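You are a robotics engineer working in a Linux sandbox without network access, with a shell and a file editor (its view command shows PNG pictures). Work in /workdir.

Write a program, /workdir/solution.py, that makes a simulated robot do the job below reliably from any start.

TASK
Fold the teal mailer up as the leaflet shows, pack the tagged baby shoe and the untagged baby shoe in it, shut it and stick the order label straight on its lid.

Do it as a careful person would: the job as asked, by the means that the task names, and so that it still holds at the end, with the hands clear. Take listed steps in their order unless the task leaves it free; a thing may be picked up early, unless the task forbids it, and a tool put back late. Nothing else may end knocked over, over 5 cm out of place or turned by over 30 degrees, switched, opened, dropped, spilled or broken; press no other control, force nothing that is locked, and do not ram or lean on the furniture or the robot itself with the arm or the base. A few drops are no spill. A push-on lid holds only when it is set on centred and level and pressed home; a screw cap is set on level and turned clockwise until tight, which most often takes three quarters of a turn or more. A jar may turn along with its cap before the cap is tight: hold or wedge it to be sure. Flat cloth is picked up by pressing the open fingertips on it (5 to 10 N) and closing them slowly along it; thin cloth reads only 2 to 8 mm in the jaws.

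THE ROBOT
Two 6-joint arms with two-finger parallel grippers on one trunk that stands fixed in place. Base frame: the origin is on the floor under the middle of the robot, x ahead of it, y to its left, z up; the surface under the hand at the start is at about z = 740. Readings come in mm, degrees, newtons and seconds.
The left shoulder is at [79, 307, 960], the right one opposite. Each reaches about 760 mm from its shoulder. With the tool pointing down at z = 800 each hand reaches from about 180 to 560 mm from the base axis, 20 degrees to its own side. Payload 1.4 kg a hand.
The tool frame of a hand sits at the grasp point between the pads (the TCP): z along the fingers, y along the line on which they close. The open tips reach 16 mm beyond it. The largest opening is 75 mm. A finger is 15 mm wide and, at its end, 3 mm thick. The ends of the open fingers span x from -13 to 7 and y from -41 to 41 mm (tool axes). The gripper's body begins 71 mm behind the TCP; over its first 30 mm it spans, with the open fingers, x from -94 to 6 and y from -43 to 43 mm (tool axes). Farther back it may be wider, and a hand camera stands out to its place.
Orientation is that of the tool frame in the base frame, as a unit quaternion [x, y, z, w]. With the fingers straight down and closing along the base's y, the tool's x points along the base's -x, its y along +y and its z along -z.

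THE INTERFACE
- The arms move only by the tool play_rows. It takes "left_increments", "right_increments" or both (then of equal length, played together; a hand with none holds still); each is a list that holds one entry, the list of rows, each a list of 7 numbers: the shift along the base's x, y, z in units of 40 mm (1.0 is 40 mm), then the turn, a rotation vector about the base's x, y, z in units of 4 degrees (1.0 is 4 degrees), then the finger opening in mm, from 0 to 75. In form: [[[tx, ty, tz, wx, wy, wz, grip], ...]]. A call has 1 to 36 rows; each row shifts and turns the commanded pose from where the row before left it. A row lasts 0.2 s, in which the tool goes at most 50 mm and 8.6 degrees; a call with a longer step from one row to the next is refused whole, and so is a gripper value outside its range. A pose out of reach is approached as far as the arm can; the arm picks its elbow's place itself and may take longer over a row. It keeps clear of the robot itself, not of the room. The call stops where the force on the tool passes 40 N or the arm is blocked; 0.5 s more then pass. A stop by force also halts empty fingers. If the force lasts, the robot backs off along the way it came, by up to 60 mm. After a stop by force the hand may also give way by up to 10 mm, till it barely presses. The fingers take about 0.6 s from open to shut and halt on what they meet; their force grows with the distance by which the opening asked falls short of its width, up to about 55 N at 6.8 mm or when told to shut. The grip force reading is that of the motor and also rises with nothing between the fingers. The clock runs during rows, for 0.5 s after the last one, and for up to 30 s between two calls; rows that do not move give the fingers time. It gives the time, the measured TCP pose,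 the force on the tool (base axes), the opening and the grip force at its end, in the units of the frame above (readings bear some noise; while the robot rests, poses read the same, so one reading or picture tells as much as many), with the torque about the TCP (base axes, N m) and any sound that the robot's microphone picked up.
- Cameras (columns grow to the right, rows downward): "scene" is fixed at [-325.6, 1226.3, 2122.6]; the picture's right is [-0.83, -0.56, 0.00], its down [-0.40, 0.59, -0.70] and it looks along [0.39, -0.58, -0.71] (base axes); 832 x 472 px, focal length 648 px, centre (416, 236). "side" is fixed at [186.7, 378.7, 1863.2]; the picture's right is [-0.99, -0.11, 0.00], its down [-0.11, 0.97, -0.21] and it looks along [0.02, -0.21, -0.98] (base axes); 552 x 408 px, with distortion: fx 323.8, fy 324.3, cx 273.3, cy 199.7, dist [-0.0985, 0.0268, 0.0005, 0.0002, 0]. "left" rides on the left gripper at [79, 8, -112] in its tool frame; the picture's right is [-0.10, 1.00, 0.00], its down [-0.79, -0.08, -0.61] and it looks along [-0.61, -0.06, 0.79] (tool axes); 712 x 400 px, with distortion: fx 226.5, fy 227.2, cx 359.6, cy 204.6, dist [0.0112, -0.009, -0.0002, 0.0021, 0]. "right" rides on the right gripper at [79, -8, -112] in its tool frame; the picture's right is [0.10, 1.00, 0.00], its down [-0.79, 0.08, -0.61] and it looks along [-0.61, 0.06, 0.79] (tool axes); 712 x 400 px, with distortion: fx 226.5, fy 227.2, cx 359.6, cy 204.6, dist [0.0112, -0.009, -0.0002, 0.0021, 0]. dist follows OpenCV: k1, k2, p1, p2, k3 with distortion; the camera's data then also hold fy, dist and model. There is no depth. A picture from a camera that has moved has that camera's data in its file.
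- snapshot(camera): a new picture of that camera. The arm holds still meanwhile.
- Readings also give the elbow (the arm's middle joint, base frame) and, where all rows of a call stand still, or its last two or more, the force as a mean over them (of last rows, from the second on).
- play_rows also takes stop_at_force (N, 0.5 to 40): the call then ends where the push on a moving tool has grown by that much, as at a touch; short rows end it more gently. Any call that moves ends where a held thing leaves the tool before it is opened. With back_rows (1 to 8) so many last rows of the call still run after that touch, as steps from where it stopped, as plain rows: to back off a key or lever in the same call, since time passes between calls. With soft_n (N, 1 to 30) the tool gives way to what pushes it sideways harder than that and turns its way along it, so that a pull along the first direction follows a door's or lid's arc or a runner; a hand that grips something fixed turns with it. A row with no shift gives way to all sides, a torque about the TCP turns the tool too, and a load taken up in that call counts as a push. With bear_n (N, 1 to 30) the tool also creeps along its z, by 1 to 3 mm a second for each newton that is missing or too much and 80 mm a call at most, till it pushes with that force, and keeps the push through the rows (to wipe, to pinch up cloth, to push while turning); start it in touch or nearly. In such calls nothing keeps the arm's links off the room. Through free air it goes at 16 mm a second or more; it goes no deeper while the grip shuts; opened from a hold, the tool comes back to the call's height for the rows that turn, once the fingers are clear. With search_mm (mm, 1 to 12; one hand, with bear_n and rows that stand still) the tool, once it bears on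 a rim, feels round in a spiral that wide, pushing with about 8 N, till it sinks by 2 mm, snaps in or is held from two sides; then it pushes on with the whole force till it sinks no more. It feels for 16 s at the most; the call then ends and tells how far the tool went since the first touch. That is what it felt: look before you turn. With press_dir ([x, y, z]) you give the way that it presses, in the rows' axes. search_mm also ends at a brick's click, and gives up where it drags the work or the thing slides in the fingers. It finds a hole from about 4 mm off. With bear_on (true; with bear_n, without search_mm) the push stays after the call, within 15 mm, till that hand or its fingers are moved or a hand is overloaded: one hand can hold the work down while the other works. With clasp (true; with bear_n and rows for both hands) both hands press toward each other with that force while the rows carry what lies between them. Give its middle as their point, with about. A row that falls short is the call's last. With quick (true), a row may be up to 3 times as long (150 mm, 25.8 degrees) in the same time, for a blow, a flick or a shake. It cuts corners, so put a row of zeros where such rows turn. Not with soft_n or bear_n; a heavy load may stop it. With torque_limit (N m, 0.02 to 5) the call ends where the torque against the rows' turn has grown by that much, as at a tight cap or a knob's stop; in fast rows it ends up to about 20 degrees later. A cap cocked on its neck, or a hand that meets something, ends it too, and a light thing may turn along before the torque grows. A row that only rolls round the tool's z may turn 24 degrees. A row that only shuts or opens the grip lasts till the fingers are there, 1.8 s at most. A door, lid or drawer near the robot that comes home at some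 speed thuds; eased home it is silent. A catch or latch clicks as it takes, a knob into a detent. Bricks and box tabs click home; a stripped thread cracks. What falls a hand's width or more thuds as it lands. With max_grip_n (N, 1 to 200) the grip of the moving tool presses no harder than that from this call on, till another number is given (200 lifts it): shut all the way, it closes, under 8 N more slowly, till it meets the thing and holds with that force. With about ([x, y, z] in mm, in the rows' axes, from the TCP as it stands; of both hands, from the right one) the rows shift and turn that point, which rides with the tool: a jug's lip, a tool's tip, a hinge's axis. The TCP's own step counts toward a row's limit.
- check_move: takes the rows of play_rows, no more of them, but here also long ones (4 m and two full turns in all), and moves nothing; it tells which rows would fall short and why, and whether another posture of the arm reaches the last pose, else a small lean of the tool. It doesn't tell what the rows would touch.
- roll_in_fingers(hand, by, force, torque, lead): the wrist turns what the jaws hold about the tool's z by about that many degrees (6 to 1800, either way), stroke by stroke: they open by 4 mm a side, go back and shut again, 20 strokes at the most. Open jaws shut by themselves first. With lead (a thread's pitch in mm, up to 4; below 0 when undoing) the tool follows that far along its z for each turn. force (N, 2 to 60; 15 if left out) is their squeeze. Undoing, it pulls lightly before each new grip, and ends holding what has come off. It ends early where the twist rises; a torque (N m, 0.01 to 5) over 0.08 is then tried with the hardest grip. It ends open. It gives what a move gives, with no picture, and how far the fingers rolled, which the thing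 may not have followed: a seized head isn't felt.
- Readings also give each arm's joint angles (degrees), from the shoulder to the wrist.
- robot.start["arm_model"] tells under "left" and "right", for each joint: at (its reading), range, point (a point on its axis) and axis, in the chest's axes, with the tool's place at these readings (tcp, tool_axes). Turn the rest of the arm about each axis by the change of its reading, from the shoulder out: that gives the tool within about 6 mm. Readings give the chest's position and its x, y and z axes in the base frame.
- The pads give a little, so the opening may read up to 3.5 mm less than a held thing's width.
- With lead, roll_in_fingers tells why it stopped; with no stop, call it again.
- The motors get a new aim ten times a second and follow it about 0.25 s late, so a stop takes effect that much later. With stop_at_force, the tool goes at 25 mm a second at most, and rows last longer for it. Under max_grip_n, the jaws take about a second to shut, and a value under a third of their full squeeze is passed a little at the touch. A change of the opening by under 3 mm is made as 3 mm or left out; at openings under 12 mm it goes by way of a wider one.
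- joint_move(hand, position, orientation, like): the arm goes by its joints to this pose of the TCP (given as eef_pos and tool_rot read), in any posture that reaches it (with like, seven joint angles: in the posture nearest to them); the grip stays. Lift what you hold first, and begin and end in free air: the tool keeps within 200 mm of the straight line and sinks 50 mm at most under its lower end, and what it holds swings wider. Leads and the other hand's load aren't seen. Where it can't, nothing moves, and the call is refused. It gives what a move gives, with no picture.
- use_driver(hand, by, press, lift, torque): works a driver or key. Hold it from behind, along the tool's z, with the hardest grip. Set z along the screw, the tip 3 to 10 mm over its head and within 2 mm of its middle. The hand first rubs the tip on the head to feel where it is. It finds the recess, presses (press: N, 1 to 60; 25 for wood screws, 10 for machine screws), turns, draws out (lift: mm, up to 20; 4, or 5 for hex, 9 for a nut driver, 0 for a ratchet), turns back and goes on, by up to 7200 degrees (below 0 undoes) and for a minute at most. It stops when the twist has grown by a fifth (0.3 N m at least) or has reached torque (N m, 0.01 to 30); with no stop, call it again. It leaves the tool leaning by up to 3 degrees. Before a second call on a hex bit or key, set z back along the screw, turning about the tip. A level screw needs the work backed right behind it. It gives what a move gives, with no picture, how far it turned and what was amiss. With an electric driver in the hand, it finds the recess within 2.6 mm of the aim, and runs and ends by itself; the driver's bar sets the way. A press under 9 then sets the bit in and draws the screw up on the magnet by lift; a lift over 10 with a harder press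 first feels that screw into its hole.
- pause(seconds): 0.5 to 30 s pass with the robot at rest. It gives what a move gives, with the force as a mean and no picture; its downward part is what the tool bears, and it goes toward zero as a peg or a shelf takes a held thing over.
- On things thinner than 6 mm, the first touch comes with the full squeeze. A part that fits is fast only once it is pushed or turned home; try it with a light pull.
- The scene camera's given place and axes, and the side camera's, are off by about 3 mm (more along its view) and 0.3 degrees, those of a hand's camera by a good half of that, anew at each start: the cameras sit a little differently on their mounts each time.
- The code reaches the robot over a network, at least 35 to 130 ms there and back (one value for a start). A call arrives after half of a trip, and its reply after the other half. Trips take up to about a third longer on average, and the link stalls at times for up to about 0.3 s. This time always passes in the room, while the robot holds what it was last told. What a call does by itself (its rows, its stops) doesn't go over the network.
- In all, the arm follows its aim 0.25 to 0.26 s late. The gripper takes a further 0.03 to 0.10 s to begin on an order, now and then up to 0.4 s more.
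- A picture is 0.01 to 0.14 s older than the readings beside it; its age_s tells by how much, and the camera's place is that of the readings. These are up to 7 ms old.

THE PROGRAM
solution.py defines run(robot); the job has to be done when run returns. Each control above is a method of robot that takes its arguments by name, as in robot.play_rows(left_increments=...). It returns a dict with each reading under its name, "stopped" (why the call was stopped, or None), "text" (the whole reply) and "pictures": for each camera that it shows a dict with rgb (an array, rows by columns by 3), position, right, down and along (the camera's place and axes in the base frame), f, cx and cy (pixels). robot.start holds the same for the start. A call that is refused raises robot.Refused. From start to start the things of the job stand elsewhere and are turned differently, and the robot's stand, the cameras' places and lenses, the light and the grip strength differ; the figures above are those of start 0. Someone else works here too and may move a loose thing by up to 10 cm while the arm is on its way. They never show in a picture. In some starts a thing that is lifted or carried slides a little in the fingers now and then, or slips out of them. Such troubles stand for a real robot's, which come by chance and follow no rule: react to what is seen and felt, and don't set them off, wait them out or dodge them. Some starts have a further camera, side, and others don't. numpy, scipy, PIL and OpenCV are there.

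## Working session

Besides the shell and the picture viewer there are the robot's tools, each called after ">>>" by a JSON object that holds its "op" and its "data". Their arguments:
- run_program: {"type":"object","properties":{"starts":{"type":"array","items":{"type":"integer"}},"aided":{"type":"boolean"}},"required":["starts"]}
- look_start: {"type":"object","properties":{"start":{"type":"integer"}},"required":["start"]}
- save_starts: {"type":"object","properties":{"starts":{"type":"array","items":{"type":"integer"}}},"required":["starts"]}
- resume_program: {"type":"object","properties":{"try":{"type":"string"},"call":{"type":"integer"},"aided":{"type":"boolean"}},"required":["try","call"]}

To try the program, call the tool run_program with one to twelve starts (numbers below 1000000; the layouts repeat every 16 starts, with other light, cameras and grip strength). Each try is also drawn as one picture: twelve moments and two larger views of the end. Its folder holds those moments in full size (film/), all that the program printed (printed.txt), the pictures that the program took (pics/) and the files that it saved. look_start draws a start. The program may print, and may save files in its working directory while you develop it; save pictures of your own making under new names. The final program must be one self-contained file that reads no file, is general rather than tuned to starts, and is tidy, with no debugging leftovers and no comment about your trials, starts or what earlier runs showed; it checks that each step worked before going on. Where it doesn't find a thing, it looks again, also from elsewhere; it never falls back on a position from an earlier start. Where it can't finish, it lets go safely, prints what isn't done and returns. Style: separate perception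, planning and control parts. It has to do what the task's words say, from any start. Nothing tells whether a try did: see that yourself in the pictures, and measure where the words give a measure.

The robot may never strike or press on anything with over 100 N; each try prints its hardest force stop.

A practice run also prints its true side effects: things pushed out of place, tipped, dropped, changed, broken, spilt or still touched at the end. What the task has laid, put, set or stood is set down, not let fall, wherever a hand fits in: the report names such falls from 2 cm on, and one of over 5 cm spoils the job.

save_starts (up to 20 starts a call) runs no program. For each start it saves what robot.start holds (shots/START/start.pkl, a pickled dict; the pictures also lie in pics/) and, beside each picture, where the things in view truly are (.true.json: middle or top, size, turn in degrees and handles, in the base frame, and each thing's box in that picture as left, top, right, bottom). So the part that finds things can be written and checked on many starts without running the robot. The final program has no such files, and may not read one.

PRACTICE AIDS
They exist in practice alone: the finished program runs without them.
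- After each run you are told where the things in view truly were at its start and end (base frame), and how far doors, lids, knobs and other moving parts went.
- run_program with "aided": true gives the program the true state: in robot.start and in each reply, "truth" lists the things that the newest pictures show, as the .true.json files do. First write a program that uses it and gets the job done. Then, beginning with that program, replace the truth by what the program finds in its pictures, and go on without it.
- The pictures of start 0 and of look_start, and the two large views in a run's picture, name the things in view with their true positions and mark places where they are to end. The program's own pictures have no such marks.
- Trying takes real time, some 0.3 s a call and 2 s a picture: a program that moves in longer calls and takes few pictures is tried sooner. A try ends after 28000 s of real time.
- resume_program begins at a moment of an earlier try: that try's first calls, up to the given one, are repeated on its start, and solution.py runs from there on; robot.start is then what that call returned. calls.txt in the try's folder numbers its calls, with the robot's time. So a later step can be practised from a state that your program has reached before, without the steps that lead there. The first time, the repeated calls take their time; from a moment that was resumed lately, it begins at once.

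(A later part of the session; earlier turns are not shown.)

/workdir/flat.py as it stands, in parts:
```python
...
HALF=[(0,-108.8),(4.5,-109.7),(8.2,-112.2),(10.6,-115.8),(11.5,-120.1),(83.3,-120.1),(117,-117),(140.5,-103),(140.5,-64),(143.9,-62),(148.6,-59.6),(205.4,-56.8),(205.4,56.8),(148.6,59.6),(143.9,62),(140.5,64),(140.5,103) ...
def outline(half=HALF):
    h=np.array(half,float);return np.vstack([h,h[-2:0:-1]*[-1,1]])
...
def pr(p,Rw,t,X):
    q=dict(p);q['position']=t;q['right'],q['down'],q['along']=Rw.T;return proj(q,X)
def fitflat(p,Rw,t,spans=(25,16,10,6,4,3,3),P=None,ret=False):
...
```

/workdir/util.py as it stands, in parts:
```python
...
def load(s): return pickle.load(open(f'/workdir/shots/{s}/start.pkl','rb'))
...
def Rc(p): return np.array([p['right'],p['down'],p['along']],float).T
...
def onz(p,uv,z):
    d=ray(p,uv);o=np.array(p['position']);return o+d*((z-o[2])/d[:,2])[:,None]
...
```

>>> {"op": "run_program", "data": {"starts": [3]}}

```text
start 3: the program ran to its end; ended at 235 s after 217 calls; force stops 0; side effects: none; picture: runs/005_start3/film.png
truly, at the start (base frame, mm): teal mailer middle [431.0, -43.0, 741.0], turned -87.0 degrees; tagged baby shoe middle [430.0, 258.0, 761.0], turned 87.0 degrees; teal mailer inside top [435.0, -43.0, 742.0], turned -87.0 degrees; untagged baby shoe middle [610.0, 205.0, 761.0], turned -59.0 degrees; order label middle [542.0, -427.0, 815.0], turned -55.0 degrees; teal mailer right front ear middle [347.0, -159.0, 741.0], turned to -0.0 degrees (shut 90.0, open 0.0); teal mailer left front ear middle [335.0, 63.0, 741.0], turned to -0.0 degrees (shut 90.0, open 0.0); teal mailer right wall top middle [439.0, -189.0, 741.0], turned to 0.0 degrees (shut 90.0, open 0.0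); teal mailer right outer wall middle [437.0, -158.0, 741.0], turned to 0.0 degrees (shut 90.0, open 0.0); teal mailer right inner wall middle [440.0, -220.0, 741.0], turned to 0.0 degrees (shut 90.0, open 0.0); teal mailer left wall top middle [423.0, 103.0, 741.0], turned to 0.0 degrees (shut 90.0, open 0.0); teal mailer left inner wall middle [421.0, 134.0, 741.0], turned to 0.0 degrees (shut 90.0, open 0.0); teal mailer left outer wall middle [425.0, 72.0, 741.0], turned to 0.0 degrees (shut 90.0, open 0.0); teal mailer front wall middle [340.0, -48.0, 741.0], turned to 0.0 degrees (shut 90.0, open 0.0); teal mailer right back ear middle [526.0, -149.0, 741.0], turned to 0.0 degrees (shut 90.0, open 0.0); teal mailer left back ear middle [514.0, 73.0, 741.0], turned to 0.0 degrees (shut 90.0, open 0.0)
truly, at the end (base frame, mm): teal mailer middle [431.0, -43.0, 741.0], turned -87.0 degrees; tagged baby shoe middle [430.0, 258.0, 761.0], turned 87.0 degrees; teal mailer inside top [435.0, -43.0, 742.0], turned -87.0 degrees; untagged baby shoe middle [610.0, 205.0, 761.0], turned -59.0 degrees; order label middle [542.0, -427.0, 815.0], turned -55.0 degrees; teal mailer right inner wall middle [440.0, -220.0, 741.0], turned to 0.0 degrees (shut 90.0, open 0.0); teal mailer right front ear middle [347.0, -159.0, 741.0], turned to -0.0 degrees (shut 90.0, open 0.0); teal mailer right wall top middle [439.0, -189.0, 741.0], turned to 0.0 degrees (shut 90.0, open 0.0); teal mailer right outer wall middle [437.0, -158.0, 741.0], turned to 0.0 degrees (shut 90.0, open 0.0); teal mailer left inner wall middle [421.0, 134.0, 741.0], turned to 0.0 degrees (shut 90.0, open 0.0); teal mailer left wall top middle [423.0, 103.0, 741.0], turned to 0.0 degrees (shut 90.0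, open 0.0); label feeder middle [575.0, -404.0, 777.0], turned -55.0 degrees; teal mailer left front ear middle [335.0, 63.0, 741.0], turned to -0.0 degrees (shut 90.0, open 0.0); teal mailer left outer wall middle [425.0, 72.0, 741.0], turned to 0.0 degrees (shut 90.0, open 0.0); teal mailer front wall middle [340.0, -48.0, 741.0], turned to 0.0 degrees (shut 90.0, open 0.0); teal mailer right back ear middle [526.0, -149.0, 741.0], turned to 0.0 degrees (shut 90.0, open 0.0)
truly, parts that move: teal mailer right front ear turns from 90 (shut) to 0 (open) degrees: -0 at the start, -0 to -0 on the way, -0 at the end; teal mailer left front ear turns from 90 (shut) to 0 (open) degrees: -0 at the start, -0 to -0 on the way, -0 at the end; teal mailer right wall top turns from 90 (shut) to 0 (open) degrees: 0 at the start, 0 to 0 on the way, 0 at the end; teal mailer right outer wall turns from 90 (shut) to 0 (open) degrees: 0 at the start, 0 to 0 on the way, 0 at the end; teal mailer right inner wall turns from 90 (shut) to 0 (open) degrees: 0 at the start, 0 to 0 on the way, 0 at the end; teal mailer left wall top turns from 90 (shut) to 0 (open) degrees: 0 at the start, 0 to 0 on the way, 0 at the end; teal mailer left inner wall turns from 90 (shut) to 0 (open) degrees: 0 at the start, 0 to 0 on the way, 0 at the end; teal mailer left outer wall turns from 90 (shut) to 0 (open) degrees: 0 at the start, 0 to 0 on the way, 0 at the end
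```

```bash
cd /workdir; cat > tmp/t4.py <<'EOF'
import sys;sys.path.insert(0,'/workdir')
from flat import *
np.set_printoptions(suppress=True,precision=1,linewidth=170)
log,moves=pickle.load(open('runs/005_start3/log.pkl','rb'))
prev={}
for k,(tag,h,p,Rm,rd) in enumerate(moves):
    pm=np.array(rd[h+'_eef_pos']);Rr=Rot.from_quat(rd[h+'_tool_rot']).as_matrix()
    qc=ik(h,p,Rm);q=np.array(rd[h+'_joint angles'])[[0,1,3,4,5,6]]
    if h=='right' and (tag!='cal' or k%2) and (tag!='step' or k%2) or (h=='left' and tag=='press' and k%2):
        print(tag,h[0],p.round(),pm-p,'dq',q-qc,'mv',(qc-prev.get(h,qc)).round() if tag=='cal' else '','F',rd[h+'_force'],rd[h+'_torque'] if tag=='press' else '')
    prev[h]=qc
EOF
python3 tmp/t4.py
```

```text
cal r [508. -56. 817.] [-2.5 -5.5  3.7] dq [-0.1 -0.9  0.9  0.5  0.6  0.7] mv [0. 0. 0. 0. 0. 0.] F [-3.2, -2.1, 0.8] 
cal r [454. -88. 927.] [-0.   0.5  3.9] dq [ 0.3 -0.7  0.2 -0.2  0.5 -0.4] mv [ -5.   6. -39.  50.  -2.  59.] F [-3.1, -1.4, -0.7] 
cal r [479. -55. 863.] [-1.5  0.4  5.1] dq [ 0.3 -0.8 -0.2  0.8  0.7 -0.7] mv [ -3.  36. -59.  41. -11. 148.] F [-2.9, -0.3, 0.9] 
cal r [544. -99. 793.] [2.2 0.8 3.9] dq [ 0.2 -0.1 -1.1  0.5  0.5 -0.8] mv [-17.  48. -51.  14. -22.  60.] F [-5.0, -0.3, 1.3] 
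cal r [525. -50. 818.] [ 3.8 -0.3  6.6] dq [-0.3 -0.2 -1.1  0.6 -0.4  0. ] mv [ 27.  26. -37.   8.  34. -31.] F [1.7, 1.4, 0.8] 
cal r [454. -35. 863.] [ 3.8 -3.5  3.8] dq [-0.4 -0.5  0.2 -0.1  0.5 -0.8] mv [  1.  12. -44.  55. -12.  16.] F [-2.9, -3.5, -0.7] 
cal r [502. -69. 867.] [2.8 2.  5.8] dq [ 0.2  1.  -3.2  1.8  0.4 -0. ] mv [  -9.   32.  -48.   21.  -20. -124.] F [1.4, 0.9, 1.0] 
cal r [414. -65. 847.] [ 2.3 -1.6  3.4] dq [-0.7 -0.3 -0.4  0.5 -0.8 -0.4] mv [  6.   6. -17.  30.  17.  -1.] F [-2.3, -1.6, -0.9] 
cal r [439. -20. 903.] [ 3.7 -1.4  5.4] dq [-0.6  0.5 -2.3  1.4 -0.7 -0.7] mv [ 12.  14. -54.  66.  26.  61.] F [-3.8, -2.4, -1.8] 
cal r [426. -50. 929.] [ 1.9 -0.8 -3.4] dq [-0.5  2.  -2.6  2.  -0.6  0.3] mv [ 12. -30.  32. -10.   9. -26.] F [2.0, 1.7, -0.4] 
cal r [ 440. -104.  850.] [ 0.8 -0.6 -3.8] dq [-0.2  0.9 -1.1  1.3 -0.   0.5] mv [  8.  -6.  12. -11.  16. -63.] F [1.2, 1.5, 0.4] 
 r [420. -60. 860.] [ 3.4 -3.   5.3] dq [-0.3 -0.2 -0.9  1.1  0.3 -0.8] mv  F [-0.5, -0.6, -0.1] 
 r [420. -60. 800.] [ 6.2 -1.1  9.6] dq [-0.3 -0.5 -1.6  1.8  0.4 -0.7] mv  F [1.1, 0.6, 1.2] 
step r [422. -60. 800.] [ 3.9 -1.4  8.2] dq [-0.3 -0.6 -1.   1.6  0.4 -0.6] mv  F [-0.2, 0.9, 0.9] 
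step r [426. -60. 800.] [ 1.1 -2.2  5.1] dq [-0.1 -0.6 -0.4  1.   0.4 -0.3] mv  F [-1.7, -0.6, 0.3] 
step r [430. -60. 800.] [ 1.9 -0.3  5. ] dq [ 0.1 -0.4 -0.6  0.8  0.5 -0.2] mv  F [-2.2, -0.8, 0.7] 
step r [430. -60. 800.] [3.1 0.6 4.8] dq [ 0.1 -0.1 -1.1  1.   0.4 -0.2] mv  F [-0.8, 0.3, 1.0] 
step r [426. -60. 800.] [ 3.5 -0.1  2.6] dq [-0.1  0.5 -1.6  1.4  0.4 -0.3] mv  F [1.6, -0.1, 0.1] 
step r [422. -60. 800.] [ 2.3 -2.2 -1.6] dq [-0.2  1.1 -1.6  1.8  0.4 -0.6] mv  F [3.7, 2.6, -0.3] 
step r [420. -58. 800.] [ 1.6 -5.1 -3.2] dq [-0.5  1.1 -1.4  1.7  0.2 -0.9] mv  F [-0.4, -0.8, -0.4] 
step r [420. -54. 800.] [-0.4 -6.1 -3.2] dq [-0.5  0.7 -0.7  1.5  0.1 -0.9] mv  F [-0.6, 0.3, 0.0] 
step r [420. -50. 800.] [ 0.5 -5.7 -1.2] dq [-0.6  0.3 -0.5  1.3 -0.  -1. ] mv  F [-0.7, -1.2, 0.4] 
step r [420. -50. 800.] [ 1.3 -1.8  1. ] dq [-0.3  0.3 -1.   1.3 -0.  -0.6] mv  F [-0.7, -0.3, -2.1] 
step r [420. -54. 800.] [1.9 0.5 0.8] dq [-0.   0.7 -1.6  1.5  0.1 -0.2] mv  F [0.5, 2.2, -0.9] 
step r [420. -58. 800.] [ 0.1  0.3 -1.6] dq [ 0.1  1.  -1.6  1.7  0.1  0. ] mv  F [2.8, 1.5, 0.1] 
step r [420. -60. 802.] [-0.2  0.4 -3.1] dq [ 0.2  1.2 -1.5  1.5  0.2  0. ] mv  F [1.2, 1.5, -0.7] 
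step r [420. -60. 806.] [ 0.1  0.3 -4.1] dq [ 0.2  1.3 -1.2  0.9  0.3  0.1] mv  F [1.7, 1.7, -0.9] 
step r [420. -60. 810.] [-0.8 -0.4 -4.8] dq [ 0.1  1.1 -0.9  0.8  0.2  0. ] mv  F [-0.3, 1.2, -1.2] 
step r [420. -60. 810.] [-2.1 -1.4 -4.2] dq [ 0.1  1.  -0.9  1.3  0.2  0. ] mv  F [0.4, -0.6, 0.0] 
step r [420. -60. 806.] [-1.6 -1.1 -0.4] dq [ 0.1  0.7 -1.2  1.8  0.2  0. ] mv  F [-0.1, 0.3, -0.1] 
step r [420. -60. 802.] [0.6 0.1 3.8] dq [ 0.1  0.2 -1.5  2.   0.2  0. ] mv  F [0.4, 0.1, 0.1] 
 r [420. -60. 765.] [ 2.3  1.  40.8] dq [ 0.1 -4.2 -3.5  8.   0.2  0. ] mv  F [0.7, 1.1, 0.3] 
press r [420. -60. 762.] [ 2.8  1.3 42.7] dq [ 0.1 -4.6 -3.5  8.   0.2  0. ] mv  F [0.4, 0.3, 1.4] [-0.01, 0.0, -0.03]
press r [420. -60. 759.] [ 4.   2.2 44.1] dq [ 0.1 -4.7 -3.5  7.9  0.2 -0.1] mv  F [-0.1, -1.2, 0.4] [-0.03, 0.03, -0.03]
press r [420. -60. 756.] [ 3.8  1.7 43.8] dq [ 0.1 -4.8 -3.3  7.8  0.2 -0.1] mv  F [-0.3, 1.2, 0.5] [-0.01, 0.02, 0.02]
press r [420. -60. 753.] [ 3.6  1.4 43.6] dq [ 0.1 -4.9 -3.1  7.8  0.2 -0.1] mv  F [-0.7, -1.1, 0.8] [-0.05, 0.02, -0.02]
press r [420. -60. 750.] [ 3.8  1.7 43. ] dq [ 0.1 -4.8 -3.1  7.7  0.2 -0.1] mv  F [-0.7, 0.1, 0.6] [-0.03, 0.04, 0.0]
press r [420. -60. 747.] [ 4.3  1.8 44. ] dq [ 0.1 -5.  -3.   7.8  0.2 -0.1] mv  F [0.5, 0.0, 0.9] [-0.01, 0.04, -0.01]
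press r [420. -60. 744.] [ 3.3  1.3 43.8] dq [ 0.1 -5.2 -2.7  7.7  0.2 -0.1] mv  F [0.0, 0.7, 0.5] [-0.02, 0.08, -0.04]
press r [420. -60. 741.] [ 3.8  1.3 44.6] dq [-0.  -5.3 -2.8  7.8  0.2 -0.1] mv  F [-0.7, 0.9, 0.7] [-0.01, -0.01, -0.02]
press r [420. -60. 738.] [ 3.8  1.6 44.4] dq [-0.  -5.2 -2.7  7.8  0.2 -0.1] mv  F [-0.2, -0.5, -0.1] [-0.03, -0.01, -0.05]
press r [420. -60. 735.] [ 4.3  1.7 44.1] dq [-0.  -5.3 -2.7  7.8  0.2 -0.1] mv  F [-0.2, 0.0, 0.2] [-0.03, 0.03, 0.01]
press r [420. -60. 732.] [ 4.3  1.7 43.8] dq [-0.  -5.3 -2.4  7.5  0.2 -0.1] mv  F [0.0, 1.0, 0.9] [-0.02, 0.07, -0.02]
press r [420. -60. 729.] [ 3.5  1.4 43.6] dq [-0.  -5.5 -2.3  7.6  0.2 -0.1] mv  F [-1.1, -0.5, 1.3] [-0.05, 0.02, -0.01]
press r [420. -60. 732.] [ 3.5  1.4 41. ] dq [-0.  -5.  -2.2  7.2  0.2 -0.1] mv  F [1.0, -0.2, 0.5] [0.01, 0.0, -0.02]
press r [420. -60. 735.] [ 3.5  1.1 38.1] dq [-0.  -4.7 -2.2  6.8  0.2 -0.1] mv  F [0.6, 0.7, 0.2] [-0.01, -0.02, -0.04]
press r [420. -60. 738.] [ 2.7  0.6 35.1] dq [-0.  -4.2 -2.2  6.6  0.2 -0.1] mv  F [0.2, 0.3, -0.5] [-0.01, -0.06, -0.01]
press r [420. -60. 741.] [ 0.5 -1.  32.2] dq [-0.  -3.8 -2.2  6.7  0.2 -0.1] mv  F [1.1, 0.7, -0.9] [0.0, 0.02, -0.06]
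press r [420. -60. 744.] [-0.4 -1.7 29.5] dq [-0.  -3.5 -2.1  6.6  0.2 -0.1] mv  F [1.2, 0.7, -0.6] [-0.01, -0.03, -0.04]
press r [420. -60. 747.] [-1.7 -2.2 28.4] dq [-0.  -3.4 -2.   6.7  0.2 -0.1] mv  F [0.1, 0.0, -0.6] [-0.01, 0.0, -0.02]
press r [420. -60. 750.] [-2.8 -2.7 27.9] dq [-0.  -3.2 -2.1  6.9  0.2 -0.1] mv  F [-0.3, -0.6, -1.0] [-0.03, -0.03, 0.02]
press r [420. -60. 753.] [-2.7 -2.9 26.8] dq [-0.  -3.1 -2.1  6.7  0.2 -0.1] mv  F [-0.2, -0.2, -1.7] [-0.04, -0.02, -0.03]
press r [420. -60. 756.] [-2.7 -3.2 26.9] dq [-0.  -3.1 -2.1  6.7  0.2 -0.1] mv  F [-0.4, 0.1, -0.7] [-0.01, -0.02, -0.06]
press r [420. -60. 759.] [-2.6 -3.  27. ] dq [-0.  -3.  -2.3  6.8  0.2 -0.1] mv  F [0.3, 0.7, -1.4] [0.01, -0.02, -0.04]
 r [420. -60. 859.] [-0.6 -1.8 27.9] dq [-0.1 -0.7 -5.7  8.   0.  -0.3] mv  F [-2.0, -0.6, -0.9] 
 r [ 300. -330.  950.] [ 1.3  3.6 32.9] dq [ 0.3  0.9 -8.2  8.6 -0.9 -0.6] mv  F [0.6, 0.6, -1.1] 
press l [420. -20. 762.] [ 0.7 -1.1 40.7] dq [ 0.3 -4.4 -2.1  5.9  0.8  0.3] mv  F [-0.4, 1.0, 0.8] [-0.02, 0.02, -0.03]
press l [420. -20. 756.] [ 1.1 -1.5 41.8] dq [ 0.3 -4.6 -1.8  5.8  0.8  0.3] mv  F [-0.6, 1.0, 0.6] [0.03, 0.01, -0.05]
press l [420. -20. 750.] [ 1.3 -1.9 41.5] dq [ 0.3 -4.6 -1.8  5.9  0.8  0.4] mv  F [0.9, -0.7, 0.2] [0.05, 0.01, 0.0]
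press l [420. -20. 744.] [ 0.8 -1.7 41. ] dq [ 0.4 -4.7 -1.5  5.6  0.8  0.4] mv  F [0.0, 0.6, 0.1] [0.02, 0.06, -0.05]
press l [420. -20. 738.] [ 1.  -2.  41.2] dq [ 0.4 -5.  -1.1  5.4  0.8  0.4] mv  F [0.4, 0.0, 0.5] [0.02, -0.03, 0.0]
press l [420. -20. 732.] [ 1.2 -1.7 42. ] dq [ 0.3 -4.9 -1.2  5.6  0.8  0.4] mv  F [-0.5, 1.0, 0.7] [0.04, 0.04, -0.01]
press l [420. -20. 732.] [ 1.  -1.7 39.1] dq [ 0.4 -4.8 -0.9  5.   0.8  0.4] mv  F [-0.4, 0.9, 0.8] [0.01, 0.03, 0.0]
press l [420. -20. 738.] [ 0.2 -0.8 33.2] dq [ 0.4 -4.1 -0.8  4.5  0.8  0.4] mv  F [0.1, 0.3, -0.2] [-0.02, -0.02, -0.03]
press l [420. -20. 744.] [-3.7  2.5 26.8] dq [ 0.3 -3.3 -0.7  4.9  0.8  0.4] mv  F [-0.3, 1.0, -0.8] [-0.03, -0.02, -0.03]
press l [420. -20. 750.] [-5.   4.  21.9] dq [ 0.3 -2.7 -0.8  4.9  0.8  0.3] mv  F [-0.6, 0.7, -1.4] [0.01, -0.05, 0.01]
press l [420. -20. 756.] [-5.4  4.2 21.7] dq [ 0.3 -2.7 -0.7  4.8  0.8  0.4] mv  F [0.4, 0.1, -0.8] [0.03, -0.01, -0.04]
```

```bash
cd /workdir; cat > tmp/t5.py <<'EOF'
import sys;sys.path.insert(0,'/workdir')
from flat import *
from scipy.optimize import least_squares
np.set_printoptions(suppress=True,precision=2,linewidth=170)
S=3
log,moves=pickle.load(open('runs/005_start3/log.pkl','rb'))
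MO={}
for h in ('left','right'):
    d=load(S);m=d['arm_model'][h];Rt=np.array(m['tool_axes']).T;p=d['pictures'][h]
    MO[h]=(Rt.T@(p['position']-np.array(d[h+'_eef_pos'])),Rt.T@Rc(p))
poses=pickle.load(open('tmp/poses.pkl','rb'))
obs=[];seg={}
c,y=poses[S];c=np.r_[c[:2],740];Rm=Rz(y)
qc={(m[1],m[4]['clock']):ik(m[1],m[2],m[3]) for m in moves}
for k,(h,rd,r) in enumerate(log):
    p=r['pictures'][h]
    f=fitflat(p,Rm.T@Rc(p),Rm.T@(np.array(p['position'])-c),ret=True)
    if f is None or len(f[2])<90: continue
    for (i,t),e,sc in zip(f[2],f[3],f[4]):
        if abs(e)<1.5: seg.setdefault(int(i),[]).append((t,-e/sc,sc))
    P=outline();i=f[2][:,0].astype(int);X=P[i]+(np.roll(P,-1,0)[i]-P[i])*f[2][:,1:];X=np.c_[X,np.full(len(X),1.3)][::8]
    Rt=Rc(p)@MO[h][1].T;q=ik(h,p['position']-Rt@MO[h][0],Rt)
    obs.append((h,q,p,X,pr(p,f[0],f[1],X),q-qc[(h,rd['clock'])],f))
n=len(outline())
for i in range(n//2):
    a=[x for x in seg.get(i,[])]+[(1-t,e,s) for t,e,s in seg.get(n-1-i,[])]
    if len(a)>20:
        a=np.array(a);k=np.polyfit(a[:,0],a[:,1],1,w=a[:,2]) if np.ptp(a[:,0])>.1 else [0,a[:,1].mean()]
        print(i,HALF[i],len(a),np.round([k[1],k[0]+k[1]],2),end=' | ')
pickle.dump((obs,MO),open('tmp/obs.pkl','wb'))
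EOF
cat > tmp/t6.py <<'EOF'
import sys;sys.path.insert(0,'/workdir')
from flat import *
from scipy.optimize import least_squares
np.set_printoptions(suppress=True,precision=2,linewidth=170)
obs,MO=pickle.load(open('tmp/obs.pkl','rb'));c,y=pickle.load(open('tmp/poses.pkl','rb'))[3]
def grav(h,q):
    p,Rt,L,R5=fk(h,q,True);a=Rz(-SG[h]*q[0])@[1,0,0];r=[l@a for l in L];G=p+Rt@[-44,0,-100];g=G@a
    m=[(1.3,(r[0]+r[1])/2),(1.,(r[1]+r[2])/2),(.5,r[3]),(1.,g)]
    t5=np.cross(G-L[3],[0,0,-1])@(R5@[SG[h],0,0])
    return np.array([0,sum(a*(b-r[0]) for a,b in m),sum(a*(b-r[1]) for a,b in m[1:]),sum(a*(b-r[2]) for a,b in m[2:]),t5,0])*.00981
G=[grav(o[0],o[1]) for o in obs]
N=6+6+4+6+6+4+6
def res(x,use,det=False):
    out=[]
    for (h,q,p,X,uv,dq,f),g in zip(obs,G):
        a=x[3:3+N] if h=='left' else x[3+N:]
        qq=q+a[:6]+use[0]*g*np.r_[0,a[12:16],0]+use[1]*a[16:22]*np.tanh(dq/.2)+use[2]*a[22:28]*(q-[30,40,80,50,90,0])/57+use[3]*np.r_[0,a[28:32],0]*np.tanh(g/.1)+use[4]*a[32:38]*dq
        t,Rt=fk(h,qq);Rw=Rt@Rot.from_rotvec(np.radians(a[9:12])).as_matrix()@MO[h][1];tc=t+Rt@(MO[h][0]+a[6:9])
        e=pr(p,Rw,tc,X@Rz(x[2]).T+[x[0],x[1],740])-uv
        if det is not False:
            Rv=Rz(x[2])@f[0];tv=Rz(x[2])@f[1]+[x[0],x[1],740];tt=tv+Rv@Rw.T@(t-tc);det.append(np.r_[np.sqrt((e**2).mean()),tt-t])
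        out.append(e.ravel()/np.sqrt(len(e))*4)
    return np.concatenate(out+[x[3:]/np.array(([4]*6+[1.5]*3+[.17]*3+[.3]*4+[.3]*6+[1]*6+[.3]*4+[.3]*6)*2)])
for use in ((0,0,0,0,0),(1,0,0,0,0),(1,1,0,0,0),(1,0,1,0,0),(1,0,0,1,0),(1,0,0,0,1),(1,1,1,1,0)):
    r=least_squares(res,np.r_[c[:2],y,np.zeros(2*N)],args=(use,),max_nfev=6);det=[];res(r.x,use,det);print(use,'rms px,xyz',np.sqrt((np.array(det)**2).mean(0)),r.x[:3]-[c[0],c[1],y])
    for a in r.x[3:].reshape(2,-1): print('   ',a[abs(a)>1e-6])
EOF
python3 tmp/t5.py; echo; time python3 tmp/t6.py
```

```text
4 (11.5, -120.1) 806 [0.06 0.03] | 5 (83.3, -120.1) 299 [-1.21 -0.42] | 6 (117, -117) 266 [-0.7   0.19] | 7 (140.5, -103) 378 [0.3  0.11] | 10 (148.6, -59.6) 589 [0.13 0.1 ] | 11 (205.4, -56.8) 1064 [0.01 0.13] | 12 (205.4, 56.8) 662 [-0.11  0.22] | 15 (140.5, 64) 488 [0.27 0.87] | 16 (140.5, 103) 367 [ 0.22 -0.67] | 17 (117, 117) 487 [-0.58 -0.6 ] | 19 (80, 121) 125 [-0.55 -0.73] | 20 (96, 129) 272 [-0.68 -0.51] | 21 (108, 141) 342 [-0.52 -0.17] | 22 (119, 158) 265 [-0.14  0.54] | 23 (127.5, 176) 659 [-0.08 -0.06] | 24 (127.5, 220) 818 [-0.04 -0.22] | 26 (73.3, 242) 443 [ 0.24 -0.02] | 27 (73.3, 273) 130 [ 0.04 -0.01] | 28 (71, 283) 128 [-0.11 -0.23] | 29 (64.5, 291) 192 [-0.1   0.32] | 30 (53, 294.7) 796 [0.08 0.16] | 
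(0, 0, 0, 0, 0) rms px,xyz [1.1  0.83 1.07 0.97] [-1.01 -9.93 -0.87]
    [ 0.72  0.04 -0.09 -0.97 -0.3   4.33 -3.11  0.05  3.52 -0.2  -0.03 -0.01]
    [-0.68  0.09  0.07  1.41  1.39 -4.89  0.56  0.09  0.58 -0.01 -0.19 -0.01]
(1, 0, 0, 0, 0) rms px,xyz [1.03 0.82 1.03 0.79] [-1.5  -9.5  -0.89]
    [ 0.73 -0.77  0.26 -1.05 -0.28  4.33 -3.08 -0.07  4.27 -0.22 -0.03 -0.01  0.06 -0.03  0.27  0.22]
    [-0.65 -0.68  1.41  1.53  1.32 -4.85  0.33 -0.03  1.25  0.04 -0.12 -0.01  0.07 -0.28  0.3  -0.06]
(1, 1, 0, 0, 0) rms px,xyz [0.69 0.72 0.61 0.8 ] [-0.77 -7.99 -0.65]
    [ 0.5  -1.07  0.41 -1.1  -0.28  4.37 -2.81 -0.05  4.3  -0.19 -0.06 -0.01  0.07 -0.03  0.29  0.29  0.14  0.04  0.04  0.05  0.06  0.05]
    [-0.47  0.16 -0.1   1.32  1.31 -4.94  0.4   0.13 -0.24  0.   -0.13 -0.01  0.03 -0.08  0.27  0.12  0.21  0.07  0.    0.13  0.09  0.11]
(1, 0, 1, 0, 0) rms px,xyz [0.93 0.79 1.   0.78] [ -0.81 -10.57  -0.95]
    [ 0.9   1.31 -1.28 -1.1  -0.26  4.33 -2.89 -0.05  2.47 -0.22 -0.13 -0.01 -0.1   0.18  0.23  0.11 -0.64  0.92  0.16  0.16 -0.19 -0.05]
    [-0.88  1.52  0.29  1.15  1.17 -5.05  0.5   0.34 -1.55  0.09 -0.22 -0.02 -0.11 -0.07  0.42  0.38 -0.78  0.66 -0.05  0.33  0.15 -0.11]
(1, 0, 0, 1, 0) rms px,xyz [0.93 0.71 1.04 0.81] [ -2.07 -10.17  -0.98]
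    [ 0.83 -0.71  0.29 -1.39 -0.28  4.34 -3.12 -0.08  4.21 -0.23 -0.03 -0.01  0.05 -0.04  0.18  0.22 -0.    0.    0.38 -0.01]
    [-0.71 -1.14  0.98  2.03  1.33 -4.84 -0.   -0.35  1.87 -0.02 -0.11  0.    0.08 -0.1   0.51 -0.07 -0.01  0.01 -0.81  0.08]
(1, 0, 0, 0, 1) rms px,xyz [0.63 0.71 0.63 0.77] [-1.32 -8.14 -0.64]
    [ 0.53 -1.06  0.34 -1.09 -0.3   4.38 -2.59  0.01  3.99 -0.19 -0.06 -0.01  0.07 -0.    0.18  0.25  0.38  0.05  0.03  0.08  0.17  0.17]
    [-0.42 -0.13 -0.15  1.18  1.36 -4.89  0.72  0.04  0.17 -0.01 -0.18 -0.01  0.04 -0.01  0.24  0.19  0.54  0.12  0.08  0.17  0.2   0.24]
(1, 1, 1, 1, 0) rms px,xyz [0.55 0.56 0.61 0.74] [ -0.77 -10.7   -0.94]
    [ 0.82  0.09 -1.02 -1.02 -0.28  4.33 -2.69 -0.01  3.33 -0.18 -0.12 -0.01  0.02  0.11  0.13  0.24  0.14  0.03  0.05  0.07  0.05  0.03 -0.44  0.44  0.24  0.05  0.2  -0.04
  0.   -0.01  0.18  0.14]
    [-0.77 -0.25 -0.52  1.96  1.34 -5.01  0.44 -0.09  0.9  -0.04 -0.16 -0.01  0.02  0.12  0.32  0.26  0.22  0.07  0.01  0.02  0.1   0.08  0.32  0.29  0.1  -0.05  0.06 -0.08
 -0.   -0.   -0.68  0.01]
real	0m16.227s
user	0m19.630s
sys	0m0.104s
```

```bash
cd /workdir
cat > tmp/t7.py <<'EOF'
import sys;sys.path.insert(0,'/workdir')
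from flat import *
np.set_printoptions(suppress=True,precision=2,linewidth=170)
def tips(p,Rm,t):
    im=p['rgb'].astype(np.float32).max(2);out=[]
    for sy in (-1,1):
        u,v=np.round(pr(p,Rm,t,[[5,38.5*sy,16]])[0]).astype(int)
        w=cv2.resize(im[v-14:v+22,u-18:u+18],None,fx=4,fy=4,interpolation=cv2.INTER_CUBIC)
        dark=np.percentile(w[-40:],15);bg=np.median(w[:24])
        n,lab=cv2.connectedComponents((w<(dark+bg)/2).astype(np.uint8));k=np.bincount(lab[-8:].ravel(),minlength=2)[1:].argmax()+1
        ys,xs=np.nonzero(lab==k);top=ys.min();sel=(ys>=top+6)&(ys<top+22)
        out.append([u-18+(xs[sel].mean()+.5)/4-.5,v-14+(top)/4-.5])
    return np.array(out)
for h in ('left','right'):
    A=[]
    for s in range(16):
        d=load(s);m=d['arm_model'][h];Rt=np.array(m['tool_axes']).T;p=d['pictures'][h]
        t=Rt.T@(p['position']-np.array(d[h+'_eef_pos']));Rm=Rt.T@Rc(p)
        uv=tips(p,Rm,t);q=dict(p);q['position']=t;q['right'],q['down'],q['along']=Rm.T
        X=onz(q,uv,16);A.append(np.r_[X[:,0].mean(),X[0,0]-X[1,0],X[:,1].mean(),X[1,1]-X[0,1]])
        if s in(0,3): print(h,s,A[-1])
    print(np.mean(A,0),np.std(A,0))
log,moves=pickle.load(open('runs/005_start3/log.pkl','rb'))
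for h in ('left','right'):
    d=load(3);m=d['arm_model'][h];Rt=np.array(m['tool_axes']).T;p=d['pictures'][h]
    t=Rt.T@(p['position']-np.array(d[h+'_eef_pos']));Rm=Rt.T@Rc(p)
    U=np.array([tips(r['pictures'][h],Rm,t).ravel() for c,rd,r in log if c==h and rd[h+'_width']>70]);print(np.median(U,0),np.median(abs(U-np.median(U,0)),0))
    print([ (rd[h+'_width'],rd[h+'_finger_force']) for c,rd,r in log if c==h][-2:])
EOF
python3 tmp/t7.py
```

```text
left 0 [ 8.84 -0.07 -1.02 79.12]
left 3 [ 8.26 -0.54 -2.26 82.42]
[ 7.37 -2.4   0.31 79.21] [2.23 4.09 2.08 1.65]
right 0 [ 4.33 -0.33 -0.63 79.83]
right 3 [ 7.38 -0.11  0.4  79.11]
[ 5.03 -0.14 -0.82 79.76] [1.54 0.19 0.93 1.34]
[294.59 177.   422.13 165.5 ] [0.07 0.   0.1  0.  ]
[(75.0, 0.0), (0.0, 40.6)]
[298.29 167.   420.8  177.  ] [0.07 0.   0.06 0.  ]
[(75.0, 0.0), (0.0, 41.1)]
```

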